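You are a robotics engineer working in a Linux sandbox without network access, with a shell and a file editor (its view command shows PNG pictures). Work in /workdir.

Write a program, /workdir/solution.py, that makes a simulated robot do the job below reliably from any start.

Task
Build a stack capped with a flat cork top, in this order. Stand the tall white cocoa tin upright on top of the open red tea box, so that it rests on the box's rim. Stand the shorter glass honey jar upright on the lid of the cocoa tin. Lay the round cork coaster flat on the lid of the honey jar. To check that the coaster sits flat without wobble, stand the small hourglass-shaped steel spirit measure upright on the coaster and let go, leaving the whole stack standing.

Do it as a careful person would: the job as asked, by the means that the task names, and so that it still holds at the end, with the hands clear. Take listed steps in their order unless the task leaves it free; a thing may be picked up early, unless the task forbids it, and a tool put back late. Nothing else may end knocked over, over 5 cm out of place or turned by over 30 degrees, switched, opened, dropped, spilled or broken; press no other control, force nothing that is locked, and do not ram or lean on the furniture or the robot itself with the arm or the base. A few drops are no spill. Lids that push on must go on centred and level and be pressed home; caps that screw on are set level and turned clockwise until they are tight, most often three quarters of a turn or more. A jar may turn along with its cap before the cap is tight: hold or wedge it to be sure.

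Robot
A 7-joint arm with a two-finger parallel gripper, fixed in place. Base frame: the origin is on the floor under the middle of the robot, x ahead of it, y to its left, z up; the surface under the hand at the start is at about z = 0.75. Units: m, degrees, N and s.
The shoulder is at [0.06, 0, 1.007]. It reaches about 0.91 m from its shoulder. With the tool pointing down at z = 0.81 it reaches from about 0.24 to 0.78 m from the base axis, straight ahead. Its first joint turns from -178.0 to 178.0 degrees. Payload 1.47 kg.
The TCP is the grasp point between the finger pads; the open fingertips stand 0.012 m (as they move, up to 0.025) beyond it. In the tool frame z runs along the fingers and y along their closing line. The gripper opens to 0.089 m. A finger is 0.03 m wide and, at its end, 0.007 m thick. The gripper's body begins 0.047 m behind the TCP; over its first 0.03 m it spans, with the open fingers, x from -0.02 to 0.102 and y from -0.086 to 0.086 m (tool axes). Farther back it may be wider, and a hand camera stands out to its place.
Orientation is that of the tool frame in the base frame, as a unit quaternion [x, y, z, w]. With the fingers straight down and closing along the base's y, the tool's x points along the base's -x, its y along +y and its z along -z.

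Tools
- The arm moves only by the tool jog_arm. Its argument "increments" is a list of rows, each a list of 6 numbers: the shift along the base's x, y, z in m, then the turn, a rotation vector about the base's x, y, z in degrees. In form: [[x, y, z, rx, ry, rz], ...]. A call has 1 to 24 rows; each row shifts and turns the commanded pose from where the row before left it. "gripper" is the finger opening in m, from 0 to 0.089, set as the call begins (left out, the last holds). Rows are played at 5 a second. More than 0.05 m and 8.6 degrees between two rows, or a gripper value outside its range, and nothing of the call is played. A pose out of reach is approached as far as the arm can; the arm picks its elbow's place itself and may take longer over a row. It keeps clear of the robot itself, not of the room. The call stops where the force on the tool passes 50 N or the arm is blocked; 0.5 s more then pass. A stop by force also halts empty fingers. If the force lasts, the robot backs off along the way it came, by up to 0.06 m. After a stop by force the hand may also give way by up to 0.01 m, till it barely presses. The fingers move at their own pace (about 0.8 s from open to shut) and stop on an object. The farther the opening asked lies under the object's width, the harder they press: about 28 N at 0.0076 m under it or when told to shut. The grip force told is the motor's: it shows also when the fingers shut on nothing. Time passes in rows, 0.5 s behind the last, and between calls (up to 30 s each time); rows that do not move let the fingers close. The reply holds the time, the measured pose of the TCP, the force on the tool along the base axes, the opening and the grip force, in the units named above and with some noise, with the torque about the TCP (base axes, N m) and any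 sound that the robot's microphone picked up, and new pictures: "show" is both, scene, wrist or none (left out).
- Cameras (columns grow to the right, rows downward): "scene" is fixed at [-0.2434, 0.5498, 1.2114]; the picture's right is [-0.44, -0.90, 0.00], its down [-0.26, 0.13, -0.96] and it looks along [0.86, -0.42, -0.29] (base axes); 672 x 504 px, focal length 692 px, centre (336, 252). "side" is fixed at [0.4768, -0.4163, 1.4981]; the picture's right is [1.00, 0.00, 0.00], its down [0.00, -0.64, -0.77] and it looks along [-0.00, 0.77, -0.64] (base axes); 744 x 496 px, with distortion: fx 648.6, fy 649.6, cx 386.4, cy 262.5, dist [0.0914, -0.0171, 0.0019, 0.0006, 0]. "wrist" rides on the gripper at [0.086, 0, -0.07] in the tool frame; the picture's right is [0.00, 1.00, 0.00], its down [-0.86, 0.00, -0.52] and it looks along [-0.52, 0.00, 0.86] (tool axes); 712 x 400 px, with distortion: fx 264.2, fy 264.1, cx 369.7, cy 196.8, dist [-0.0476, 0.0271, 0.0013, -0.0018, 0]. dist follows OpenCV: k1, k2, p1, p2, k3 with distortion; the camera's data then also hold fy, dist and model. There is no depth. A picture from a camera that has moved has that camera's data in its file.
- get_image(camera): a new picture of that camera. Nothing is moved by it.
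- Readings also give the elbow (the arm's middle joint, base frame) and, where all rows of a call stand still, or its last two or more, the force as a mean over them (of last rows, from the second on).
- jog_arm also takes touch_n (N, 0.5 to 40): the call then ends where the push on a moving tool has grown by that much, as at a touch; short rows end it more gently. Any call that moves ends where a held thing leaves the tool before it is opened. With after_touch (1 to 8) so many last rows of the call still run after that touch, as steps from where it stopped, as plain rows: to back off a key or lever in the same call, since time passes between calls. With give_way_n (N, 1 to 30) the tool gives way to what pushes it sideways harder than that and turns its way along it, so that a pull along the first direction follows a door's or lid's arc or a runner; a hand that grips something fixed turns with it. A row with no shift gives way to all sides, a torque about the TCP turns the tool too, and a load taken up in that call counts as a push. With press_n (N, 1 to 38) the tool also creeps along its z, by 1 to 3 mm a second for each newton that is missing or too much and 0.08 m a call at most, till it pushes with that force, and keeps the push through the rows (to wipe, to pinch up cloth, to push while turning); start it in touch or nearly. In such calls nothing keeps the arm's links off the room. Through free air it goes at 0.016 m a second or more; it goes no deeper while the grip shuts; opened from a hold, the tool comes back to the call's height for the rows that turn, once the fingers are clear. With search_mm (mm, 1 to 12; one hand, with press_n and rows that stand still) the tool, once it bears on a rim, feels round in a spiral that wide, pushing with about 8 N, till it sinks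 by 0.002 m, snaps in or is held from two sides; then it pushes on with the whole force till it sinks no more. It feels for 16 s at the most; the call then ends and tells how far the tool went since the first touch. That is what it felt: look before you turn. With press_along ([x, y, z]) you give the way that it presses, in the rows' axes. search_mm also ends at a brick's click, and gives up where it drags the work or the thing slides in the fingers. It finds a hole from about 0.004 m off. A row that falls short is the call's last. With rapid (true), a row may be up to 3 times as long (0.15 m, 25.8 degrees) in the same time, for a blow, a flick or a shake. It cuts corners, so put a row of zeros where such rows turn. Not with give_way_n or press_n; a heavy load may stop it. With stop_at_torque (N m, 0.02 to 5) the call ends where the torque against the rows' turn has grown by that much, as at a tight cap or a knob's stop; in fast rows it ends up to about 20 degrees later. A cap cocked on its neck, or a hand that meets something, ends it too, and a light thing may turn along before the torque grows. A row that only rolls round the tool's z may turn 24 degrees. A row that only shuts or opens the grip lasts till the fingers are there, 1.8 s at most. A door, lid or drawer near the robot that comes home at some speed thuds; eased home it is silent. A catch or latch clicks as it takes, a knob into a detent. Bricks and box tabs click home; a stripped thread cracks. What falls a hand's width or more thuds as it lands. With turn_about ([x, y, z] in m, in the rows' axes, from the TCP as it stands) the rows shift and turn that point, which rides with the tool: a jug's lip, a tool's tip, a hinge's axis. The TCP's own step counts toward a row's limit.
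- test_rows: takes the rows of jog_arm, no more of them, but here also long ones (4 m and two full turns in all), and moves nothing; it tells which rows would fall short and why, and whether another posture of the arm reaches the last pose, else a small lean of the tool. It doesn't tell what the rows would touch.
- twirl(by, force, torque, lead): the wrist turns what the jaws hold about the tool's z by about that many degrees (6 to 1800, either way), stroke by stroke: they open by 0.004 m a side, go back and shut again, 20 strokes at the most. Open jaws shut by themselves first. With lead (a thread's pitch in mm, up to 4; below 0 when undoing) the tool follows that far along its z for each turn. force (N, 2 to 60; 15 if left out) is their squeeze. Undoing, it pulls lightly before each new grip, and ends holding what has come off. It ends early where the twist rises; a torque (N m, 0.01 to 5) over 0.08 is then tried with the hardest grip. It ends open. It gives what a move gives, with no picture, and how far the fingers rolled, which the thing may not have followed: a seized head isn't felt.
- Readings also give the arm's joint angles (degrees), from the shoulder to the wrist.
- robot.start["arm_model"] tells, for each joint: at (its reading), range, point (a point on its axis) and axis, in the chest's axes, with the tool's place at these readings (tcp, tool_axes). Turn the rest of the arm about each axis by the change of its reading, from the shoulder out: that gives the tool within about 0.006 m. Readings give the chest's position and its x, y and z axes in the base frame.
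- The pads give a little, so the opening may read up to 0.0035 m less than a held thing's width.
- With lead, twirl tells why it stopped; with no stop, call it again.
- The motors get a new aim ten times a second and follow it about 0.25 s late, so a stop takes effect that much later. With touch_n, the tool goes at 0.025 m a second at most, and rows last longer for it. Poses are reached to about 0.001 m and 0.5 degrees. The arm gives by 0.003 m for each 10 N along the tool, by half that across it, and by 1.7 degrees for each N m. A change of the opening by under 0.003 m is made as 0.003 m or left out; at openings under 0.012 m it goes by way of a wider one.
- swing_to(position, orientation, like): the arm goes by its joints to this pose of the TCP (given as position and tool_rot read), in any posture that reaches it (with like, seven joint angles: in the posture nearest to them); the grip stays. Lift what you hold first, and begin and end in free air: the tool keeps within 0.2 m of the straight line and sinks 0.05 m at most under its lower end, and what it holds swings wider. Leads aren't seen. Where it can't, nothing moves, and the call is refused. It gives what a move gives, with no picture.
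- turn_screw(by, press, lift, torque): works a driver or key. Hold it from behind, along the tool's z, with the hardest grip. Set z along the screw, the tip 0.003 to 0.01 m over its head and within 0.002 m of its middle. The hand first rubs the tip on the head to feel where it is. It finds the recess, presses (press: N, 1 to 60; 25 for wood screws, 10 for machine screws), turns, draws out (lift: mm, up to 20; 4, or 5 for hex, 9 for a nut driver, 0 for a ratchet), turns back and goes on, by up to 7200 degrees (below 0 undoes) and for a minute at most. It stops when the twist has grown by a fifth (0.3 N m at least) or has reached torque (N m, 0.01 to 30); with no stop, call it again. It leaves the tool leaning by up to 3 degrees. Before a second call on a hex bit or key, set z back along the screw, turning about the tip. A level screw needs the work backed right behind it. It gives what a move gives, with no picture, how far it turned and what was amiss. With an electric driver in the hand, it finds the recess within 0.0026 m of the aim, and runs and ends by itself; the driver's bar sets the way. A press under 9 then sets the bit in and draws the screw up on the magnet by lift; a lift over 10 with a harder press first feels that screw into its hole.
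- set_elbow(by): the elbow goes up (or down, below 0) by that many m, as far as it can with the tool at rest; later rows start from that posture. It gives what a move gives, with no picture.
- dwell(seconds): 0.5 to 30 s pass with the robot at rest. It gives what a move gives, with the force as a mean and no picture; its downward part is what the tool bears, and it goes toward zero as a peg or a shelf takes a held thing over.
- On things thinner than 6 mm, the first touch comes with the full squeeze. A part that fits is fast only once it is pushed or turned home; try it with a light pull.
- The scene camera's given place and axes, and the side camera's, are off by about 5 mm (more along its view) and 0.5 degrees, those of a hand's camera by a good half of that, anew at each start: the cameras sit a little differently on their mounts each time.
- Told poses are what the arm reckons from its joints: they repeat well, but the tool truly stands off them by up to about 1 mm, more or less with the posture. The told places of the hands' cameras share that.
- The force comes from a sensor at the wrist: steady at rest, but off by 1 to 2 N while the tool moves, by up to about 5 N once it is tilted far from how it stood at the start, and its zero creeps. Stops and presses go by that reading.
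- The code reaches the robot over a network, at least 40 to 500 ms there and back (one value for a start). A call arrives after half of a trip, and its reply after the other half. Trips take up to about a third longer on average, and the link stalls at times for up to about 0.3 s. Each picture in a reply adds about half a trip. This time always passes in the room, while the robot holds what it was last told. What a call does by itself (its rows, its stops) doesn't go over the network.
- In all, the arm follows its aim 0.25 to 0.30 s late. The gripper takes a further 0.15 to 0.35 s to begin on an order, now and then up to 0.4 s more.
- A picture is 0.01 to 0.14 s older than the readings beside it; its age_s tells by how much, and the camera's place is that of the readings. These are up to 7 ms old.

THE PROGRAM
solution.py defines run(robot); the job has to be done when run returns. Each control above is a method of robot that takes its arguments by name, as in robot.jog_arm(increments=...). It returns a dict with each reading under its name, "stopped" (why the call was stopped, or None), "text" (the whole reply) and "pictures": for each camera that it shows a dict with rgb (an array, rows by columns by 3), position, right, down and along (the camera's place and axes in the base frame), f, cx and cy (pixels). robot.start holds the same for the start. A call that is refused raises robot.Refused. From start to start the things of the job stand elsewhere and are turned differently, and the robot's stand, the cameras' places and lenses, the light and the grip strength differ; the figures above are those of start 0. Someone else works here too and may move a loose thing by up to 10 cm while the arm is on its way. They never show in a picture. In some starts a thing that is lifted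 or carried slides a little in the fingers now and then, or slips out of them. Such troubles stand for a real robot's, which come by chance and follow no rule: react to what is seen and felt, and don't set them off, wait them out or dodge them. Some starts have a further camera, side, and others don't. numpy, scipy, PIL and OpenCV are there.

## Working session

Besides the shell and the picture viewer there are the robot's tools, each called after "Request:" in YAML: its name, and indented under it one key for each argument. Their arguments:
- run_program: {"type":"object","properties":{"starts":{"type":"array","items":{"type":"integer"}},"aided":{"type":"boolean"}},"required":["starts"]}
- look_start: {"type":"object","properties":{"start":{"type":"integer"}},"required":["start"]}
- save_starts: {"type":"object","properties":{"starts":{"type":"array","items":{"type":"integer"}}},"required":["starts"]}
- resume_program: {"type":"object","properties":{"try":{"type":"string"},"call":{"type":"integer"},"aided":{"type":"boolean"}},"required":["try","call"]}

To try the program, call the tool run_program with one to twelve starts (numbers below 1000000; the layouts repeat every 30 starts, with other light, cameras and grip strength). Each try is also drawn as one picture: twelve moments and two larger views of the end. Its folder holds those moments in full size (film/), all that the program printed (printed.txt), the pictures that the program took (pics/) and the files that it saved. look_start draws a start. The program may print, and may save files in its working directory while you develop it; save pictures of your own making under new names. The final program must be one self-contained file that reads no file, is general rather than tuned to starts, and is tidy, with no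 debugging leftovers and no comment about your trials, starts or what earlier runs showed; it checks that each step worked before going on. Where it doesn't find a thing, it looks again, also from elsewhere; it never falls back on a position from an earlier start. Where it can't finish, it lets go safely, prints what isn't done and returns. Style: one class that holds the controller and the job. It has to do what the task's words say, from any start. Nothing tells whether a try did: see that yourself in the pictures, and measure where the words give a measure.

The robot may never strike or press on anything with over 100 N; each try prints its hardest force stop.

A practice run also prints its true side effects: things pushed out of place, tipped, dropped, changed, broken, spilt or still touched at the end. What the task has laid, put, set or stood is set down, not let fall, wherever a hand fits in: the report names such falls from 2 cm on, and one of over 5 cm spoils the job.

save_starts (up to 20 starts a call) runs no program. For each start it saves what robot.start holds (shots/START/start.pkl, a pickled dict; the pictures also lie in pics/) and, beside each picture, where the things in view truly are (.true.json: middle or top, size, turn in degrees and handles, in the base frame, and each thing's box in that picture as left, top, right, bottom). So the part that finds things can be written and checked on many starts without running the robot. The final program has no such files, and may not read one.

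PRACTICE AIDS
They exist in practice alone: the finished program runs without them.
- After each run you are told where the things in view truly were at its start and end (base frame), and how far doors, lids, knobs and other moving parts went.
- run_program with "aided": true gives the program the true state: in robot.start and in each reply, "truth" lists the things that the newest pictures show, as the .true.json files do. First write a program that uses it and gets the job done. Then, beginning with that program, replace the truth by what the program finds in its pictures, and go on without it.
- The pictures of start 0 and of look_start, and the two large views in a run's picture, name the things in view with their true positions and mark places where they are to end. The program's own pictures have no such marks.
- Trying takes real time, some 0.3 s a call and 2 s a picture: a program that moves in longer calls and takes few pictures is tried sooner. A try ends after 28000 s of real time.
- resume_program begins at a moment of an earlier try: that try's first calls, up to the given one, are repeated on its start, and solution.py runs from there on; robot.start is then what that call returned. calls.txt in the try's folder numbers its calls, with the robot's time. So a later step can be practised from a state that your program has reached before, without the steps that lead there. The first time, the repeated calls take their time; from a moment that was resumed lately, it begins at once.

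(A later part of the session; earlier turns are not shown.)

```bash
cd /workdir && cat src/50_motion.py src/60_look.py src/70_job.py
```

```text
    # ------------------------------------------------------------------ moving

    def jog(self, rows, **options):
        """Play rows; gives why they were stopped, if they were."""
        self.reading = self.robot.jog_arm(increments=np.asarray(rows, float).tolist(), **options)
        self.check_hold()
        return self.reading["stopped"]

    def check_hold(self):
        if self.held and abs(self.reading["opening"] - self.held.opening) > 0.004:
            name, self.held = self.held.name, None
            raise RuntimeError(f"the {name} slipped out of the fingers")

        self.jog(np.zeros((4, 6)), gripper=opening)

    def look(self):
        self.jog(np.zeros((1, 6)), show="wrist")
        return self.make_view(self.reading)

    def move(self, position, rotation=None, stride=0.035, **options):
        """A straight stroke through free air that starts and ends softly."""
        start, axes = self.pose
        turn = np.zeros(3) if rotation is None else np.degrees(self.turn_between(axes, rotation))
        count = 2 + int(1.5 * max(np.linalg.norm(position - start) / stride, np.linalg.norm(turn) / 8))
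        time = np.linspace(0, 1, count + 1)
        rows = np.outer(np.diff(3 * time ** 2 - 2 * time ** 3), np.r_[position - start, turn])
        for part in np.array_split(rows, -(-count // 24)):
            if self.jog(part, **options):
                raise RuntimeError(f"the arm was stopped ({self.reading['stopped']})")
        if np.linalg.norm(self.pose[0] - position) > 0.006:
            raise RuntimeError("the arm fell short of its aim")

    def feel(self, position, stride):
        """Creep toward a position; True if the tool touched something on the way."""
        shift = position - self.pose[0]
        count = 1 + int(np.linalg.norm(shift) / stride)
        rows = np.tile(np.r_[shift / count, 0, 0, 0], (count, 1))
        return any(self.jog(part, touch_n=3) for part in np.array_split(rows, -(-count // 24)))

    def travel(self, goal):
        """Go by the joints to a posture, by way of another where that keeps farther from things."""
        for _ in range(4):
            start, opening = self.joints, self.reading["opening"]
            detours = self.random.normal(size=(200, 7)) * np.linspace(0, 0.6, 200)[:, None]
            vias = np.clip((start + goal) / 2 + detours, *WORKING_RANGE.T)
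            paths = np.concatenate([np.linspace(start, vias, 12, axis=1), np.linspace(vias, goal, 12, axis=1)], axis=1)
            gaps = self.clearance(paths.reshape(-1, 7), opening).reshape(len(vias), -1)
            least = min(0.015, gaps[0, 0] - 0.005, gaps[0, -1] - 0.005)
            cost = 10 * np.max(np.maximum(1 - gaps / min(0.05, gaps[0, 0], gaps[0, -1]), 0) ** 2, axis=1)
            cost += np.linalg.norm(detours, axis=1)
            cost[gaps.min(axis=1) < least] = np.inf
            print("TRAVEL", cost.argmin(), round(cost.min(), 2), gaps[cost.argmin()].min().round(3), np.degrees(goal).round())  # DEBUG
            if not np.isfinite(cost.min()):
                continue
            corners = [start, goal] if cost.argmin() == 0 else [start, vias[cost.argmin()], goal]
            try:
                for begin, end in zip(corners, corners[1:]):
                    for joints in np.linspace(begin, end, 2 + int(np.abs(end - begin)[:6].max() / 0.9))[1:]:
                        self.swing(joints)
                return
            except self.robot.Refused as error:
                print("REFUSED", error)  # DEBUG
                continue
        raise RuntimeError("the arm found no free way")

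    def swing(self, joints):
        position, rotation, _ = self.forward(joints[None])
        self.reading = self.robot.swing_to(position=position[0].tolist(), like=np.degrees(joints).tolist(),
                                           orientation=Rotation.from_matrix(rotation[0]).as_quat().tolist())
        self.check_hold()
        if self.reading["stopped"]:
            raise RuntimeError(f"the arm was stopped ({self.reading['stopped']})")

    def reach(self, positions, rotations):
        """Travel to the easiest of these poses; False if none is safe."""
        joints, _ = self.postures(positions, rotations, 6)
        if not len(joints):
            return False
        cost = self.strain(joints, self.reading["opening"]) + 0.2 * np.abs(joints - self.joints).sum(axis=1)
        if cost.min() > 6:
            return False
        self.travel(joints[cost.argmin()])
        return True

    # ------------------------------------------------------------------ looking

    def overlook(self, first_azimuth):
        """Views from two arcs above the table, as far as the table is seen to go."""
        spots = [(first_azimuth + turn, radius, pitch) for turn in range(-120, 121, 30) for radius, pitch in ((0.46, 26), (0.62, 35))]
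        azimuth, radius, pitch = np.array(spots).T
        positions = np.c_[radius * np.cos(np.radians(azimuth)), radius * np.sin(np.radians(azimuth)), 0 * radius]
        positions += [*self.shoulder[:2], max([TABLE + 0.4] + [place[2] + 0.12 for place in self.places.values()])]
        rotations, waiting, views = self.tool_axes(azimuth, pitch), list(range(len(spots))), []
        while True:
            waiting.sort(key=lambda spot: np.linalg.norm(positions[spot] - self.pose[0]))
            spot = next((spot for spot in waiting if self.table[self.cells(positions[spot, :2])]
                         and self.reach(positions[[spot]], rotations[[spot]])), None)
            if spot is None:
                return views
            waiting.remove(spot)
            views.append(self.look())
            self.carve(views[-1])
            self.update_room()

    def survey(self):
        """Find all things, calibrate the hand camera on them and map the clutter."""
        self.set_grip(OPEN)
        azimuth, views = self.azimuth_of(self.pose[0]), []
        for shift in (0, 15):
            views += self.overlook(azimuth + shift)
            found = {name: self.search(name, views, self.shoulder + [0.35, 0.1, 0], 0.65, self.likely_tops(name), 0.003)
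                     for name in STACK}
            print("SURVEY", len(views), {n: (p.round(3).tolist(), round(s, 2)) for n, (p, s) in found.items()})  # DEBUG
            missing = [name for name, (_, score) in found.items() if score < 0.4]
            if not missing:
                break
        else:
            raise RuntimeError(f"the {' and the '.join(missing)} cannot be found")
        places = self.refine({name: place for name, (place, _) in found.items()}, views, calibrate=True)
        self.align_on_fingers(views)
        standing = [name for name in STACK if name != COASTER]
        table = np.median([places[name][2] - SHAPES[name].height for name in standing])
        for name, place in places.items():
            if name in standing:
                place[2] = table + SHAPES[name].height
            self.note(name, place)

    @staticmethod
    def likely_tops(name):
        """Heights at which a loose thing's top may be; the coaster may lie on something."""
        return TABLE + SHAPES[name].height + (np.arange(0, 0.12, 0.01) if name == COASTER else np.zeros(1))

    def note(self, name, place):
        print("NOTE", name, place.round(4), "t", self.reading["time"])  # DEBUG
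        self.places[name] = place
        self.footprints.append((name, place))

    def spot(self, name, view, span):
        """The thing's place as one view shows it, at or within span of where it was; None if it doesn't."""
        guess = self.places[name]
        for searching in (False, True):
            if searching:
                guess, score = self.search(name, [view], guess, span, [guess[2]])
                print("SEARCH", name, guess.round(3), round(score, 2))  # DEBUG
                if score < 0.35:
                    return None
            place = self.refine({name: guess}, [view])[name]
            sought, share = self.support(name, place, view)
            print("SPOT", name, ((place - self.places[name]) * 1000).round(1), sought, round(share, 2))  # DEBUG
            if sought >= 20 and share > 0.55:
                return place
        return None

    def locate(self, name, span=0.13):
        """Bring a thing's place up to date, from here or else from elsewhere; gives how far it has moved."""
        before, stands = self.places[name], []
        while True:
            view = self.look()
            place = self.spot(name, view, span)
            if place is not None:
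                self.note(name, place)
                self.carve(view)
                return np.linalg.norm(place[:2] - before[:2])
            stands.append(view.position)
            if len(stands) > 3 or not self.step_aside(name, view, stands):
                raise RuntimeError(f"the {name} is not where it was")

    def step_aside(self, name, view, stands):
        """Shift the hand, away from where it has stood, till its camera sees round the thing's place."""
        steps = np.linspace(-0.16, 0.16, 9)
        positions = stands[0] + np.stack(np.meshgrid(steps, steps, [0.0, 0.06]), axis=-1).reshape(-1, 3)
        points, normals = self.outline(name, self.places[name][3])
        points = np.r_[points, points + 0.03 * normals] + self.places[name][:3]
        visible = self.sample(view.usable, self.project(view, points - (positions - view.position)[:, None])).mean(axis=1)
        joints = np.tile(self.joints, (len(positions), 1))
        cost = self.trace(joints, positions, view.rotation, self.reading["opening"], [name])[1]
        cost += 15 * (1 - visible) + 10 * np.linalg.norm(positions - stands[0], axis=1)
        cost[np.linalg.norm(positions[:, None] - stands, axis=2).min(axis=1) < 0.07] = np.inf
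        if np.isfinite(cost.min()):
            self.move(positions[cost.argmin()])
        return np.isfinite(cost.min())

    # ------------------------------------------------------------------ the job

    def pick(self, name):
        """Grip a thing and lift it to its carrying height."""
        for tallest in (0.3, 0.11, 0.05):
            self.update_room(tallest)
            plan = self.plan_pick(name)
            if plan:
                break
            print("NOPLAN", tallest)  # DEBUG
        else:
            raise RuntimeError(f"no grip brings the {name} onto the stack")
        rotation, above = plan
        self.set_grip(self.open_width(name))
        self.travel(above)
        for _ in range(2):
            if self.locate(name) > 0.015:
                raise RuntimeError(f"the {name} has been moved")
            self.move(self.approach_point(name, rotation) - self.standoff(name) * rotation[:, 2], rotation)
        if self.feel(self.approach_point(name, rotation), 0.004):
            raise RuntimeError(f"the fingers touched something at the {name}")
        self.set_grip(0.0)
        place, axes = self.raise_edge(rotation) if name == COASTER else (self.places[name], np.eye(3))
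        if abs(self.reading["opening"] - SHAPES[name].width + 0.001) > 0.004:
            raise RuntimeError(f"the fingers did not close on the {name}")

        position, rotation = self.pose
        top = rotation.T @ (place[:3] - position) * [1, name == COASTER, 1]
        self.held = SimpleNamespace(name=name, top=top, axes=rotation.T @ axes, opening=self.reading["opening"], origin=self.pose)
        self.look()  # DEBUG
        self.move(*self.lifted_pose(name, position, rotation), stride=0.025)

    def raise_edge(self, rotation):
        """Raise the pinched edge of the coaster till it lies along the fingers; gives its place and axes."""
        place, fingers, level = self.places[COASTER], rotation[:, 2], self.levelled(rotation)
        axes = rotation @ level.T
        pivot = place[:3] - SHAPES[COASTER].height * UP + PEDESTAL * level[:, 2]
        top = pivot + axes @ (place[:3] - pivot)
        self.move(top - SHAPES[COASTER].depth * axes[:, 2] - PINCH_REACH * fingers, stride=0.008)
        return np.r_[top, 0], axes

    def hold_point(self, rotation):
        """Where the TCP is when the held thing stands on the stack."""
        return self.destination(self.held.name)[:3] - rotation @ self.held.top

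    def put(self, name):
        """Carry the held thing over the stack, set it down by touch and let go."""
        height = self.pose[0][2]
        for _ in range(3):
            cost, rotations = self.rate_carries(name, self.joints[None])
            if not np.isfinite(cost[0]):
                raise RuntimeError(f"the {name} cannot be brought over the stack")
            rotation = rotations[0]
            self.move(np.r_[self.hold_point(rotation)[:2], height], rotation)
            if self.locate(self.stacked[-1]) < 0.015:
                break
        else:
            raise RuntimeError("the stack does not keep its place")
        goal = self.hold_point(rotation)
        self.move(np.r_[goal[:2], height], rotation)
        self.move(goal + 0.035 * UP, rotation)
        self.lower(goal)
        self.let_go()
        self.places[name] = self.destination(name)

    def lower(self, goal):
        """Lower the held thing till it stands; a touch above the goal counts once it repeats."""
        touched = np.inf
        for _ in range(5):
            if not self.feel(goal - 0.008 * UP, 0.0016):
                raise RuntimeError(f"the {self.held.name} found nothing to stand on")
            height = self.pose[0][2]
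            print("TOUCH", round(height - goal[2], 4), self.reading["wrist_force"])  # DEBUG
            if height < goal[2] + 0.003 or height > touched - 0.001:
                return
            touched = height
        raise RuntimeError(f"the {self.held.name} does not come to rest")

    def let_go(self):
        """Open the fingers and draw them back till the camera has the thing in view."""
        name, self.held = self.held.name, None
        self.set_grip(0.018 if name == COASTER else OPEN)
        position, rotation = self.pose
        self.move(position - (self.standoff(name) + 0.015) * rotation[:, 2], stride=0.02)
        if name == COASTER:
            self.move(self.pose[0] + 0.12 * UP)

    def stack(self, name):
        """Put a thing on the stack and see that it stands there, well centred."""
        self.pick(name)
        self.put(name)
        if self.locate(name, 0.05) > 0.012:
            raise RuntimeError(f"the {name} stands off centre")
        self.stacked.append(name)

    def recover(self):
        """Get the hand empty and into free air."""
        if self.held:
            position, rotation = self.held.origin
            self.move(np.r_[position[:2], self.pose[0][2]], rotation)
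            self.feel(position - 0.01 * UP, 0.004)
            self.let_go()
        else:
            position, rotation = self.pose
            self.set_grip(OPEN if abs(rotation[2, 1]) < 0.5 else PINCH_OPENING)
            self.move(position - 0.06 * rotation[:, 2])
            self.move(self.pose[0] + 0.06 * UP)

    def build(self):
        if not self.places:  # DEBUG
            self.survey()  # DEBUG
        for name in STACK[len(self.stacked):]:
            for attempt in range(3):
                try:
                    self.stack(name)
                    break
                except RuntimeError as setback:
                    print(f"Setback: {setback}.")
                    if "slipped" in str(setback):  # DEBUG
                        self.look(); self.robot.dwell(seconds=2); self.jog(np.zeros((1, 6)), show="both")  # DEBUG
                    self.recover()
            else:
                print("Not done:", name)
                return


def run(robot):
    StackBuilder(robot).build()
```

```bash
cd /workdir && python3 dev.py && cat show.sh sub.py ov.py mm.py && grep PLAN runs/012_start10/dbg.txt; ls runs
```

```text
# show.sh run from to
grep -v -e NOTE -e TRAVEL runs/$1/dbg.txt | sed 's/; the commanded pose.*//; s/the force on the tool changed by as much as was asked/touch/; s/ \[[- 0-9]*\] F/ F/; s/ T \[[^]]*\]//; s/jog_a //' | awk -v a="$2" -v b="$3" '$0~a{f=1} f&&$0~b{print;exit} f' | cut -c1-150
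def sub(p,*pairs):
    p='/workdir/src/'+p; s=open(p).read()
    for a,b in pairs:
        assert s.count(a)==1,(p,a,s.count(a)); s=s.replace(a,b)
    open(p,'w').write(s)
# overlay: run call:name ...   (crop round the thing with the fitted outline and matched edges)
import sys,pickle,cv2,numpy as np,dev,types
from mont import mont
m=dev.build(); NM={'box':m.BOX,'tin':m.TIN,'jar':m.JAR,'coaster':m.COASTER,'measure':m.MEASURE}
def state(run,c):
    st,log,cl=pickle.load(open(f'runs/{run}/log.pkl','rb')); b=m.StackBuilder(types.SimpleNamespace(start=st))
    k,a,r,s=log[c-1]; b.held=s['held']; b.places=dict(s['places']); b.mount_error=s['mount_error']; b.stacked=s['stacked']; b.reading=r
    return b,r
def crop(b,v,r,name,place,Z=440):
    mt=b.match_outline(name,place,v,.005); c=b.project(v,place[:3]); rad=max(40,(.08 if name==m.BOX else m.SHAPES[name].body*1.7)*v.focal[0]/((place[:3]-v.origin)@v.axes[:,2]))
    s=Z/2/rad; M=np.array([[s,0,Z/2-s*c[0]],[0,s,Z/2-s*c[1]]])
    im=r['pictures']['wrist']['rgb'][...,::-1].copy(); im[v.usable==0]//=2; im=cv2.warpAffine(im,M,(Z,Z),flags=cv2.INTER_CUBIC)
    T=lambda p:tuple(np.round(M@np.r_[p,1]).astype(int).tolist())
    for p in b.project(v,b.outline(name,place[3])[0]+place[:3]): cv2.circle(im,T(p),1,(255,0,0),-1)
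    for p in b.project(v,b.outline(name,place[3])[0][mt.index]+place[:3]-mt.drop[:,None]*m.UP): cv2.circle(im,T(p),1,(0,0,255),-1)
    for p in mt.edge: cv2.circle(im,T(p),1,(0,255,0),-1)
    return im
if __name__=='__main__':
  ims=[]
  for a in sys.argv[1:]:
    if ':' not in a: run=a; continue
    c,n=a.split(':'); b,r=state(run,int(c)); v=b.make_view(r); im=crop(b,v,r,NM[n],b.places[NM[n]])
    cv2.putText(im,run[4:]+' '+a+' %d %.2f'%b.support(NM[n],b.places[NM[n]],v),(5,18),0,.55,(0,200,0),2); ims.append(im)
  cv2.imwrite('view/a.jpg',mont(ims,4,440))
import sys,cv2
from mont import mont
out,cols,w=sys.argv[1],int(sys.argv[2]),int(sys.argv[3])
ims=[]
for f in sys.argv[4:]:
    im=cv2.imread(f); cv2.putText(im,'/'.join(f.split('/')[-3::2])[-26:-4],(5,18),0,.55,(0,200,0),2); ims.append(im)
cv2.imwrite(out,mont(ims,cols,w))
PLAN coaster cost 4.69 4.66 340 57 -90 [ 71.  44.  -5.  90. -63.  64.  37.]
PLAN spirit measure cost 0.21 0.18 30 0 0 [ 58.  17.   1. 119.  -0.  44.  30.]
003_start0
004_start0
005_start4
006_start1
006_start2
006_start5
006_start6
007_start1
007_start11
007_start25
007_start26
007_start28
007_start5
007_start7
007_start8
008_start2
009_start2
010_start2
011_start0
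011_start1
011_start10
011_start11
011_start3
011_start5
011_start6
011_start8
012_start10
```

Request:
run_program:
  starts: [4,5,6,7,9,11,12,13,14,15,16,17]

```text
start 4: the program ran to its end; ended at 140 s after 79 calls; force stops 0; side effects: honey tipped; honey was dropped, not set down; picture: runs/013_start4/film.png
truly, at the start (base frame, m): cocoa tin middle [0.583, -0.105, 0.813], turned -29.0 degrees; tea box middle [0.399, 0.231, 0.789], turned -110.0 degrees; honey jar middle [0.574, 0.193, 0.798], turned 150.0 degrees; lid middle [0.583, -0.105, 0.87], turned -29.0 degrees; coaster middle [0.481, 0.439, 0.815], turned -45.0 degrees; lid middle [0.574, 0.193, 0.842], turned 150.0 degrees; spirit measure middle [0.131, 0.508, 0.794], turned -134.0 degrees; mug middle [0.265, 0.612, 0.797], turned 155.0 degrees; tall glass middle [0.205, 0.7, 0.825], turned -45.0 degrees; paper straw middle [0.135, 0.745, 0.858], turned -39.0 degrees; dial middle [0.481, 0.439, 0.798], turned to 0.0 degrees (shut 0.0, open 355.0); paper straw middle [0.141, 0.756, 0.858], turned -5.0 degrees; paper straw middle [0.142, 0.766, 0.858], turned 8.0 degrees; paper straw middle [0.14, 0.775, 0.858], turned 19.0 degrees; paper straw middle [0.081, 0.76, 0.858], turned -170.0 degrees; kitchen timer middle [0.481, 0.439, 0.767], turned -45.0 degrees
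truly, at the end (base frame, m): cocoa tin middle [0.398, 0.232, 0.891], turned -29.0 degrees; tea box middle [0.399, 0.231, 0.789], turned -110.0 degrees; honey jar middle [0.464, 0.18, 0.785], turned -41.0 degrees; lid middle [0.398, 0.232, 0.948], turned -29.0 degrees; coaster middle [0.481, 0.439, 0.815], turned -45.0 degrees; lid middle [0.435, 0.146, 0.785], turned -41.0 degrees; spirit measure middle [0.131, 0.508, 0.794], turned -134.0 degrees; green ice cream ball middle [0.756, 0.207, 0.779], turned -5.0 degrees; green ice cream ball middle [0.782, 0.234, 0.779], turned -45.0 degrees; blue ice cream ball middle [0.766, 0.172, 0.779], turned 35.0 degrees; dial middle [0.481, 0.439, 0.798], turned to 0.0 degrees (shut 0.0, open 355.0); green ice cream ball middle [0.774, 0.216, 0.767], turned 115.0 degrees; blue ice cream ball middle [0.769, 0.192, 0.767], turned 155.0 degrees; small bowl middle [0.792, 0.198, 0.773], turned -45.0 degrees; green ice cream ball middle [0.798, 0.222, 0.767], turned 75.0 degrees; blue ice cream ball middle [0.818, 0.224, 0.779], turned -85.0 degrees
truly, parts that move: dial turns from 0 (shut) to 355 (open) degrees: 0 at the start, 0 to 0 on the way, 0 at the end; window handle turns from 0 (shut) to 90 (open) degrees: 0 at the start, 0 to 0 on the way, 0 at the end
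Setback: the honey jar slipped out of the fingers. Setback: the honey jar is not where it was. Setback: the honey jar is not where it was. Not done: honey jar

start 5: the program ran to its end; ended at 206 s after 102 calls; force stops 0; side effects: none; picture: runs/013_start5/film.png
truly, at the start (base frame, m): cocoa tin middle [0.389, -0.219, 0.813], turned 174.0 degrees; tea box middle [0.349, 0.109, 0.789], turned 13.0 degrees; honey jar middle [0.763, 0.014, 0.798], turned 64.0 degrees; lid middle [0.389, -0.219, 0.87], turned 174.0 degrees; coaster middle [0.6, 0.27, 0.815], turned -90.0 degrees; lid middle [0.763, 0.014, 0.842], turned 64.0 degrees; spirit measure middle [0.338, 0.228, 0.794], turned -12.0 degrees
truly, at the end (base frame, m): cocoa tin middle [0.351, 0.108, 0.891], turned -106.0 degrees; tea box middle [0.349, 0.109, 0.789], turned 13.0 degrees; honey jar middle [0.352, 0.109, 1.005], turned 64.0 degrees; lid middle [0.351, 0.108, 0.948], turned -106.0 degrees; coaster middle [0.354, 0.106, 1.059], turned -110.0 degrees; lid middle [0.352, 0.109, 1.049], turned 64.0 degrees; spirit measure middle [0.354, 0.105, 1.106], turned -12.0 degrees
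truly, parts that move: dial turns from 0 (shut) to 355 (open) degrees: 0 at the start, 0 to 0 on the way, 0 at the end; window handle turns from 0 (shut) to 90 (open) degrees: 0 at the start, 0 to 0 on the way, 0 at the end

start 6: the program ran to its end; ended at 250 s after 110 calls; force stops 0; side effects: none; picture: runs/013_start6/film.png
truly, at the start (base frame, m): cocoa tin middle [0.807, -0.067, 0.813], turned -123.0 degrees; tea box middle [0.487, 0.195, 0.789], turned 158.0 degrees; honey jar middle [0.727, 0.06, 0.798], turned -54.0 degrees; lid middle [0.807, -0.067, 0.87], turned -123.0 degrees; coaster middle [0.551, 0.439, 0.815], turned -45.0 degrees; lid middle [0.727, 0.06, 0.842], turned -54.0 degrees; spirit measure middle [0.45, 0.552, 0.794], turned 26.0 degrees; dial middle [0.551, 0.439, 0.798], turned to 0.0 degrees (shut 0.0, open 355.0); kitchen timer middle [0.551, 0.439, 0.767], turned -45.0 degrees
truly, at the end (base frame, m): cocoa tin middle [0.488, 0.194, 0.891], turned -123.0 degrees; tea box middle [0.487, 0.195, 0.789], turned 158.0 degrees; honey jar middle [0.488, 0.193, 1.005], turned -58.0 degrees; lid middle [0.488, 0.194, 0.948], turned -123.0 degrees; coaster middle [0.491, 0.192, 1.059], turned -105.0 degrees; lid middle [0.488, 0.193, 1.049], turned -58.0 degrees; spirit measure middle [0.491, 0.192, 1.106], turned 32.0 degrees
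truly, parts that move: dial turns from 0 (shut) to 355 (open) degrees: 0 at the start, 0 to 0 on the way, 0 at the end; syrup pump slides from 0 (shut) to 13 (open) mm: -0 at the start, -0 to -0 on the way, -0 at the end

start 7: the program ran to its end; ended at 220 s after 105 calls; force stops 0; side effects: none; picture: runs/013_start7/film.png
truly, at the start (base frame, m): cocoa tin middle [0.479, 0.074, 0.813], turned -114.0 degrees; tea box middle [0.463, 0.267, 0.789], turned -124.0 degrees; honey jar middle [0.701, 0.359, 0.798], turned 110.0 degrees; lid middle [0.479, 0.074, 0.87], turned -114.0 degrees; coaster middle [0.481, 0.438, 0.815], turned -45.0 degrees; lid middle [0.701, 0.359, 0.842], turned 110.0 degrees; spirit measure middle [0.113, 0.468, 0.794], turned -107.0 degrees; dial middle [0.481, 0.438, 0.798], turned to 0.0 degrees (shut 0.0, open 355.0); kitchen timer middle [0.481, 0.438, 0.767], turned -45.0 degrees; opened yoghurt bottle middle [0.435, 0.647, 0.799], turned 125.0 degrees; mug middle [0.265, 0.612, 0.797], turned 155.0 degrees
truly, at the end (base frame, m): cocoa tin middle [0.464, 0.264, 0.891], turned -114.0 degrees; tea box middle [0.463, 0.267, 0.789], turned -124.0 degrees; honey jar middle [0.464, 0.264, 1.005], turned 110.0 degrees; lid middle [0.464, 0.264, 0.948], turned -114.0 degrees; coaster middle [0.462, 0.266, 1.059], turned -85.0 degrees; lid middle [0.464, 0.264, 1.049], turned 110.0 degrees; spirit measure middle [0.46, 0.266, 1.106], turned -107.0 degrees
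truly, parts that move: dial turns from 0 (shut) to 355 (open) degrees: 0 at the start, 0 to 0 on the way, 0 at the end

start 9: the program ran to its end; ended at 206 s after 103 calls; force stops 0; side effects: none; picture: runs/013_start9/film.png
truly, at the start (base frame, m): cocoa tin middle [0.52, 0.177, 0.813], turned -165.0 degrees; tea box middle [0.315, 0.344, 0.789], turned -12.0 degrees; honey jar middle [0.713, 0.464, 0.798], turned 176.0 degrees; lid middle [0.52, 0.177, 0.87], turned -165.0 degrees; coaster middle [0.481, 0.509, 0.815], turned -45.0 degrees; lid middle [0.713, 0.464, 0.842], turned 176.0 degrees; spirit measure middle [0.195, 0.591, 0.794], turned 102.0 degrees
truly, at the end (base frame, m): cocoa tin middle [0.313, 0.347, 0.891], turned -165.0 degrees; tea box middle [0.315, 0.344, 0.789], turned -12.0 degrees; honey jar middle [0.312, 0.349, 1.005], turned 176.0 degrees; lid middle [0.313, 0.347, 0.948], turned -165.0 degrees; coaster middle [0.314, 0.348, 1.059], turned -44.0 degrees; lid middle [0.312, 0.349, 1.049], turned 176.0 degrees; spirit measure middle [0.315, 0.347, 1.106], turned 102.0 degrees
truly, parts that move: dial turns from 0 (shut) to 355 (open) degrees: 0 at the start, 0 to 0 on the way, 0 at the end; syrup pump slides from 0 (shut) to 13 (open) mm: -0 at the start, -0 to -0 on the way, -0 at the end

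start 11: the program ran to its end; ended at 225 s after 103 calls; force stops 0; side effects: none; picture: runs/013_start11/film.png
truly, at the start (base frame, m): cocoa tin middle [0.571, 0.082, 0.813], turned 108.0 degrees; tea box middle [0.49, 0.319, 0.789], turned 118.0 degrees; honey jar middle [0.684, 0.36, 0.798], turned -116.0 degrees; lid middle [0.571, 0.082, 0.87], turned 108.0 degrees; coaster middle [0.551, 0.439, 0.815], turned -45.0 degrees; lid middle [0.684, 0.36, 0.842], turned -116.0 degrees; spirit measure middle [0.322, 0.373, 0.794], turned -18.0 degrees
truly, at the end (base frame, m): cocoa tin middle [0.488, 0.319, 0.891], turned 108.0 degrees; tea box middle [0.49, 0.319, 0.789], turned 118.0 degrees; honey jar middle [0.486, 0.319, 1.005], turned -111.0 degrees; lid middle [0.488, 0.319, 0.948], turned 108.0 degrees; coaster middle [0.486, 0.322, 1.059], turned -45.0 degrees; lid middle [0.486, 0.319, 1.049], turned -111.0 degrees; spirit measure middle [0.486, 0.322, 1.106], turned -18.0 degrees
truly, parts that move: dial turns from 0 (shut) to 355 (open) degrees: 0 at the start, 0 to 0.1 on the way, 0.1 at the end

start 12: the program ran to its end; ended at 225 s after 96 calls; force stops 0; side effects: none; picture: runs/013_start12/film.png
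truly, at the start (base frame, m): cocoa tin middle [0.616, 0.111, 0.813], turned -116.0 degrees; tea box middle [0.407, 0.266, 0.789], turned 96.0 degrees; honey jar middle [0.727, 0.447, 0.798], turned -24.0 degrees; lid middle [0.616, 0.111, 0.87], turned -116.0 degrees; coaster middle [0.481, 0.509, 0.815], turned -45.0 degrees; lid middle [0.727, 0.447, 0.842], turned -24.0 degrees; spirit measure middle [0.15, 0.461, 0.794], turned -115.0 degrees; mug middle [0.265, 0.682, 0.797], turned 155.0 degrees; tall glass middle [0.205, 0.771, 0.825], turned -45.0 degrees; paper straw middle [0.135, 0.815, 0.858], turned -39.0 degrees; dial middle [0.481, 0.509, 0.798], turned to 0.0 degrees (shut 0.0, open 355.0)
truly, at the end (base frame, m): cocoa tin middle [0.405, 0.265, 0.891], turned -116.0 degrees; tea box middle [0.407, 0.266, 0.789], turned 96.0 degrees; honey jar middle [0.405, 0.266, 1.005], turned -25.0 degrees; lid middle [0.405, 0.265, 0.948], turned -116.0 degrees; coaster middle [0.408, 0.264, 1.059], turned -104.0 degrees; lid middle [0.405, 0.266, 1.049], turned -25.0 degrees; spirit measure middle [0.409, 0.264, 1.106], turned -114.0 degrees
truly, parts that move: dial turns from 0 (shut) to 355 (open) degrees: 0 at the start, 0 to 0 on the way, 0 at the end

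start 13: the program ran to its end; ended at 199 s after 100 calls; force stops 0; side effects: none; picture: runs/013_start13/film.png
truly, at the start (base frame, m): cocoa tin middle [0.372, 0.143, 0.813], turned -28.0 degrees; tea box middle [0.281, 0.224, 0.789], turned -125.0 degrees; honey jar middle [0.587, 0.364, 0.798], turned 46.0 degrees; lid middle [0.372, 0.143, 0.87], turned -28.0 degrees; coaster middle [0.445, 0.474, 0.815], turned -45.0 degrees; lid middle [0.587, 0.364, 0.842], turned 46.0 degrees; spirit measure middle [0.119, 0.507, 0.794], turned 98.0 degrees
truly, at the end (base frame, m): cocoa tin middle [0.281, 0.224, 0.891], turned -28.0 degrees; tea box middle [0.281, 0.224, 0.789], turned -125.0 degrees; honey jar middle [0.281, 0.223, 1.005], turned 46.0 degrees; lid middle [0.281, 0.224, 0.948], turned -28.0 degrees; coaster middle [0.281, 0.225, 1.059], turned -45.0 degrees; lid middle [0.281, 0.223, 1.049], turned 46.0 degrees; spirit measure middle [0.282, 0.225, 1.106], turned 97.0 degrees
truly, parts that move: dial turns from 0 (shut) to 355 (open) degrees: 0 at the start, 0 to 0 on the way, 0 at the end; syrup pump slides from 0 (shut) to 13 (open) mm: -0 at the start, -0 to -0 on the way, -0 at the end

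start 14: the program ran to its end; ended at 226 s after 125 calls; force stops 0; side effects: jigger tipped; jigger on the floor; jigger was dropped, not set down; picture: runs/013_start14/film.png
truly, at the start (base frame, m): cocoa tin middle [0.477, 0.255, 0.813], turned 169.0 degrees; tea box middle [0.403, 0.388, 0.789], turned 8.0 degrees; honey jar middle [0.681, 0.511, 0.798], turned -150.0 degrees; lid middle [0.477, 0.255, 0.87], turned 169.0 degrees; coaster middle [0.481, 0.509, 0.815], turned -45.0 degrees; lid middle [0.681, 0.511, 0.842], turned -150.0 degrees; spirit measure middle [0.225, 0.335, 0.794], turned -60.0 degrees
truly, at the end (base frame, m): cocoa tin middle [0.4, 0.388, 0.891], turned 169.0 degrees; tea box middle [0.403, 0.388, 0.789], turned 8.0 degrees; honey jar middle [0.4, 0.388, 1.005], turned -170.0 degrees; lid middle [0.4, 0.388, 0.948], turned 169.0 degrees; coaster middle [0.397, 0.39, 1.06], turned -45.0 degrees; lid middle [0.4, 0.388, 1.05], turned -170.0 degrees; spirit measure middle [-0.382, 0.155, 0.02], turned 121.0 degrees; mug middle [0.265, 0.682, 0.797], turned 155.0 degrees; dial middle [0.481, 0.509, 0.798], turned to 0.0 degrees (shut 0.0, open 355.0); tall glass middle [0.205, 0.771, 0.825], turned -45.0 degrees; kitchen timer middle [0.481, 0.509, 0.767], turned -45.0 degrees; paper straw middle [0.135, 0.815, 0.858], turned -39.0 degrees; paper straw middle [0.141, 0.827, 0.858], turned -5.0 degrees
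truly, parts that move: dial turns from 0 (shut) to 355 (open) degrees: 0 at the start, 0 to 0 on the way, 0 at the end; syrup pump slides from 0 (shut) to 13 (open) mm: -0 at the start, -0 to -0 on the way, -0 at the end
Setback: the spirit measure slipped out of the fingers. Setback: the spirit measure is not where it was. Setback: the spirit measure is not where it was. Not done: spirit measure

start 15: the program ran to its end; ended at 243 s after 103 calls; force stops 0; side effects: none; picture: runs/013_start15/film.png
truly, at the start (base frame, m): cocoa tin middle [0.446, 0.1, 0.813], turned 39.0 degrees; tea box middle [0.541, 0.257, 0.789], turned -121.0 degrees; honey jar middle [0.663, 0.318, 0.798], turned 37.0 degrees; lid middle [0.446, 0.1, 0.87], turned 39.0 degrees; coaster middle [0.551, 0.439, 0.815], turned -45.0 degrees; lid middle [0.663, 0.318, 0.842], turned 37.0 degrees; spirit measure middle [0.387, 0.295, 0.794], turned -80.0 degrees
truly, at the end (base frame, m): cocoa tin middle [0.541, 0.255, 0.891], turned 39.0 degrees; tea box middle [0.541, 0.257, 0.789], turned -121.0 degrees; honey jar middle [0.542, 0.254, 1.005], turned 37.0 degrees; lid middle [0.541, 0.255, 0.948], turned 39.0 degrees; coaster middle [0.544, 0.252, 1.059], turned -65.0 degrees; lid middle [0.542, 0.254, 1.049], turned 37.0 degrees; spirit measure middle [0.544, 0.252, 1.106], turned -59.0 degrees
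truly, parts that move: dial turns from 0 (shut) to 355 (open) degrees: 0 at the start, 0 to 0 on the way, 0 at the end; syrup pump slides from 0 (shut) to 13 (open) mm: -0 at the start, -0 to -0 on the way, -0 at the end; kitchen scale tare button slides from 0 (shut) to 2 (open) mm: -0 at the start, -0 to -0 on the way, -0 at the end

start 16: the program ran to its end; ended at 274 s after 135 calls; force stops 0; side effects: none; picture: runs/013_start16/film.png
truly, at the start (base frame, m): cocoa tin middle [0.42, 0.118, 0.813], turned 107.0 degrees; tea box middle [0.357, 0.311, 0.789], turned 157.0 degrees; honey jar middle [0.628, 0.47, 0.798], turned 147.0 degrees; lid middle [0.42, 0.118, 0.87], turned 107.0 degrees; coaster middle [0.375, 0.545, 0.815], turned -45.0 degrees; lid middle [0.628, 0.47, 0.842], turned 147.0 degrees; spirit measure middle [0.188, 0.375, 0.794], turned -156.0 degrees; mug middle [0.159, 0.718, 0.797], turned 155.0 degrees; tall glass middle [0.099, 0.806, 0.825], turned -45.0 degrees; paper straw middle [0.029, 0.851, 0.858], turned -39.0 degrees; paper straw middle [0.035, 0.862, 0.858], turned -5.0 degrees; paper straw middle [0.036, 0.872, 0.858], turned 8.0 degrees; dial middle [0.375, 0.545, 0.798], turned to 0.0 degrees (shut 0.0, open 355.0); paper straw middle [-0.025, 0.866, 0.858], turned -170.0 degrees; paper straw middle [0.034, 0.881, 0.858], turned 19.0 degrees; paper straw middle [-0.025, 0.875, 0.858], turned 179.0 degrees
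truly, at the end (base frame, m): cocoa tin middle [0.356, 0.31, 0.891], turned 107.0 degrees; tea box middle [0.357, 0.311, 0.789], turned 157.0 degrees; honey jar middle [0.356, 0.313, 1.005], turned 147.0 degrees; lid middle [0.356, 0.31, 0.948], turned 107.0 degrees; coaster middle [0.355, 0.312, 1.059], turned -105.0 degrees; lid middle [0.356, 0.313, 1.049], turned 147.0 degrees; spirit measure middle [0.354, 0.313, 1.106], turned -155.0 degrees
truly, parts that move: dial turns from 0 (shut) to 355 (open) degrees: 0 at the start, 0 to 0 on the way, 0 at the end; syrup pump slides from 0 (shut) to 13 (open) mm: -0 at the start, -0 to -0 on the way, -0 at the end
Setback: the honey jar is not where it was.

start 17: the program ran to its end; ended at 190 s after 101 calls; force stops 0; side effects: jigger tipped; picture: runs/013_start17/film.png
truly, at the start (base frame, m): cocoa tin middle [0.379, 0.167, 0.813], turned 54.0 degrees; tea box middle [0.514, 0.204, 0.789], turned 112.0 degrees; honey jar middle [0.655, 0.429, 0.798], turned 32.0 degrees; lid middle [0.379, 0.167, 0.87], turned 54.0 degrees; coaster middle [0.445, 0.474, 0.815], turned -45.0 degrees; lid middle [0.655, 0.429, 0.842], turned 32.0 degrees; spirit measure middle [0.287, 0.378, 0.794], turned -87.0 degrees; mug middle [0.23, 0.647, 0.797], turned 155.0 degrees; dial middle [0.445, 0.474, 0.798], turned to 0.0 degrees (shut 0.0, open 355.0)
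truly, at the end (base frame, m): cocoa tin middle [0.513, 0.202, 0.891], turned 54.0 degrees; tea box middle [0.514, 0.204, 0.789], turned 112.0 degrees; honey jar middle [0.513, 0.202, 1.005], turned 41.0 degrees; lid middle [0.513, 0.202, 0.948], turned 54.0 degrees; coaster middle [0.516, 0.198, 1.059], turned -85.0 degrees; lid middle [0.513, 0.202, 1.049], turned 41.0 degrees; spirit measure middle [0.277, 0.551, 0.77], turned 30.0 degrees
truly, parts that move: dial turns from 0 (shut) to 355 (open) degrees: 0 at the start, 0 to 0 on the way, 0 at the end
Setback: the spirit measure slipped out of the fingers. CRASH Traceback (most recent call last):
```

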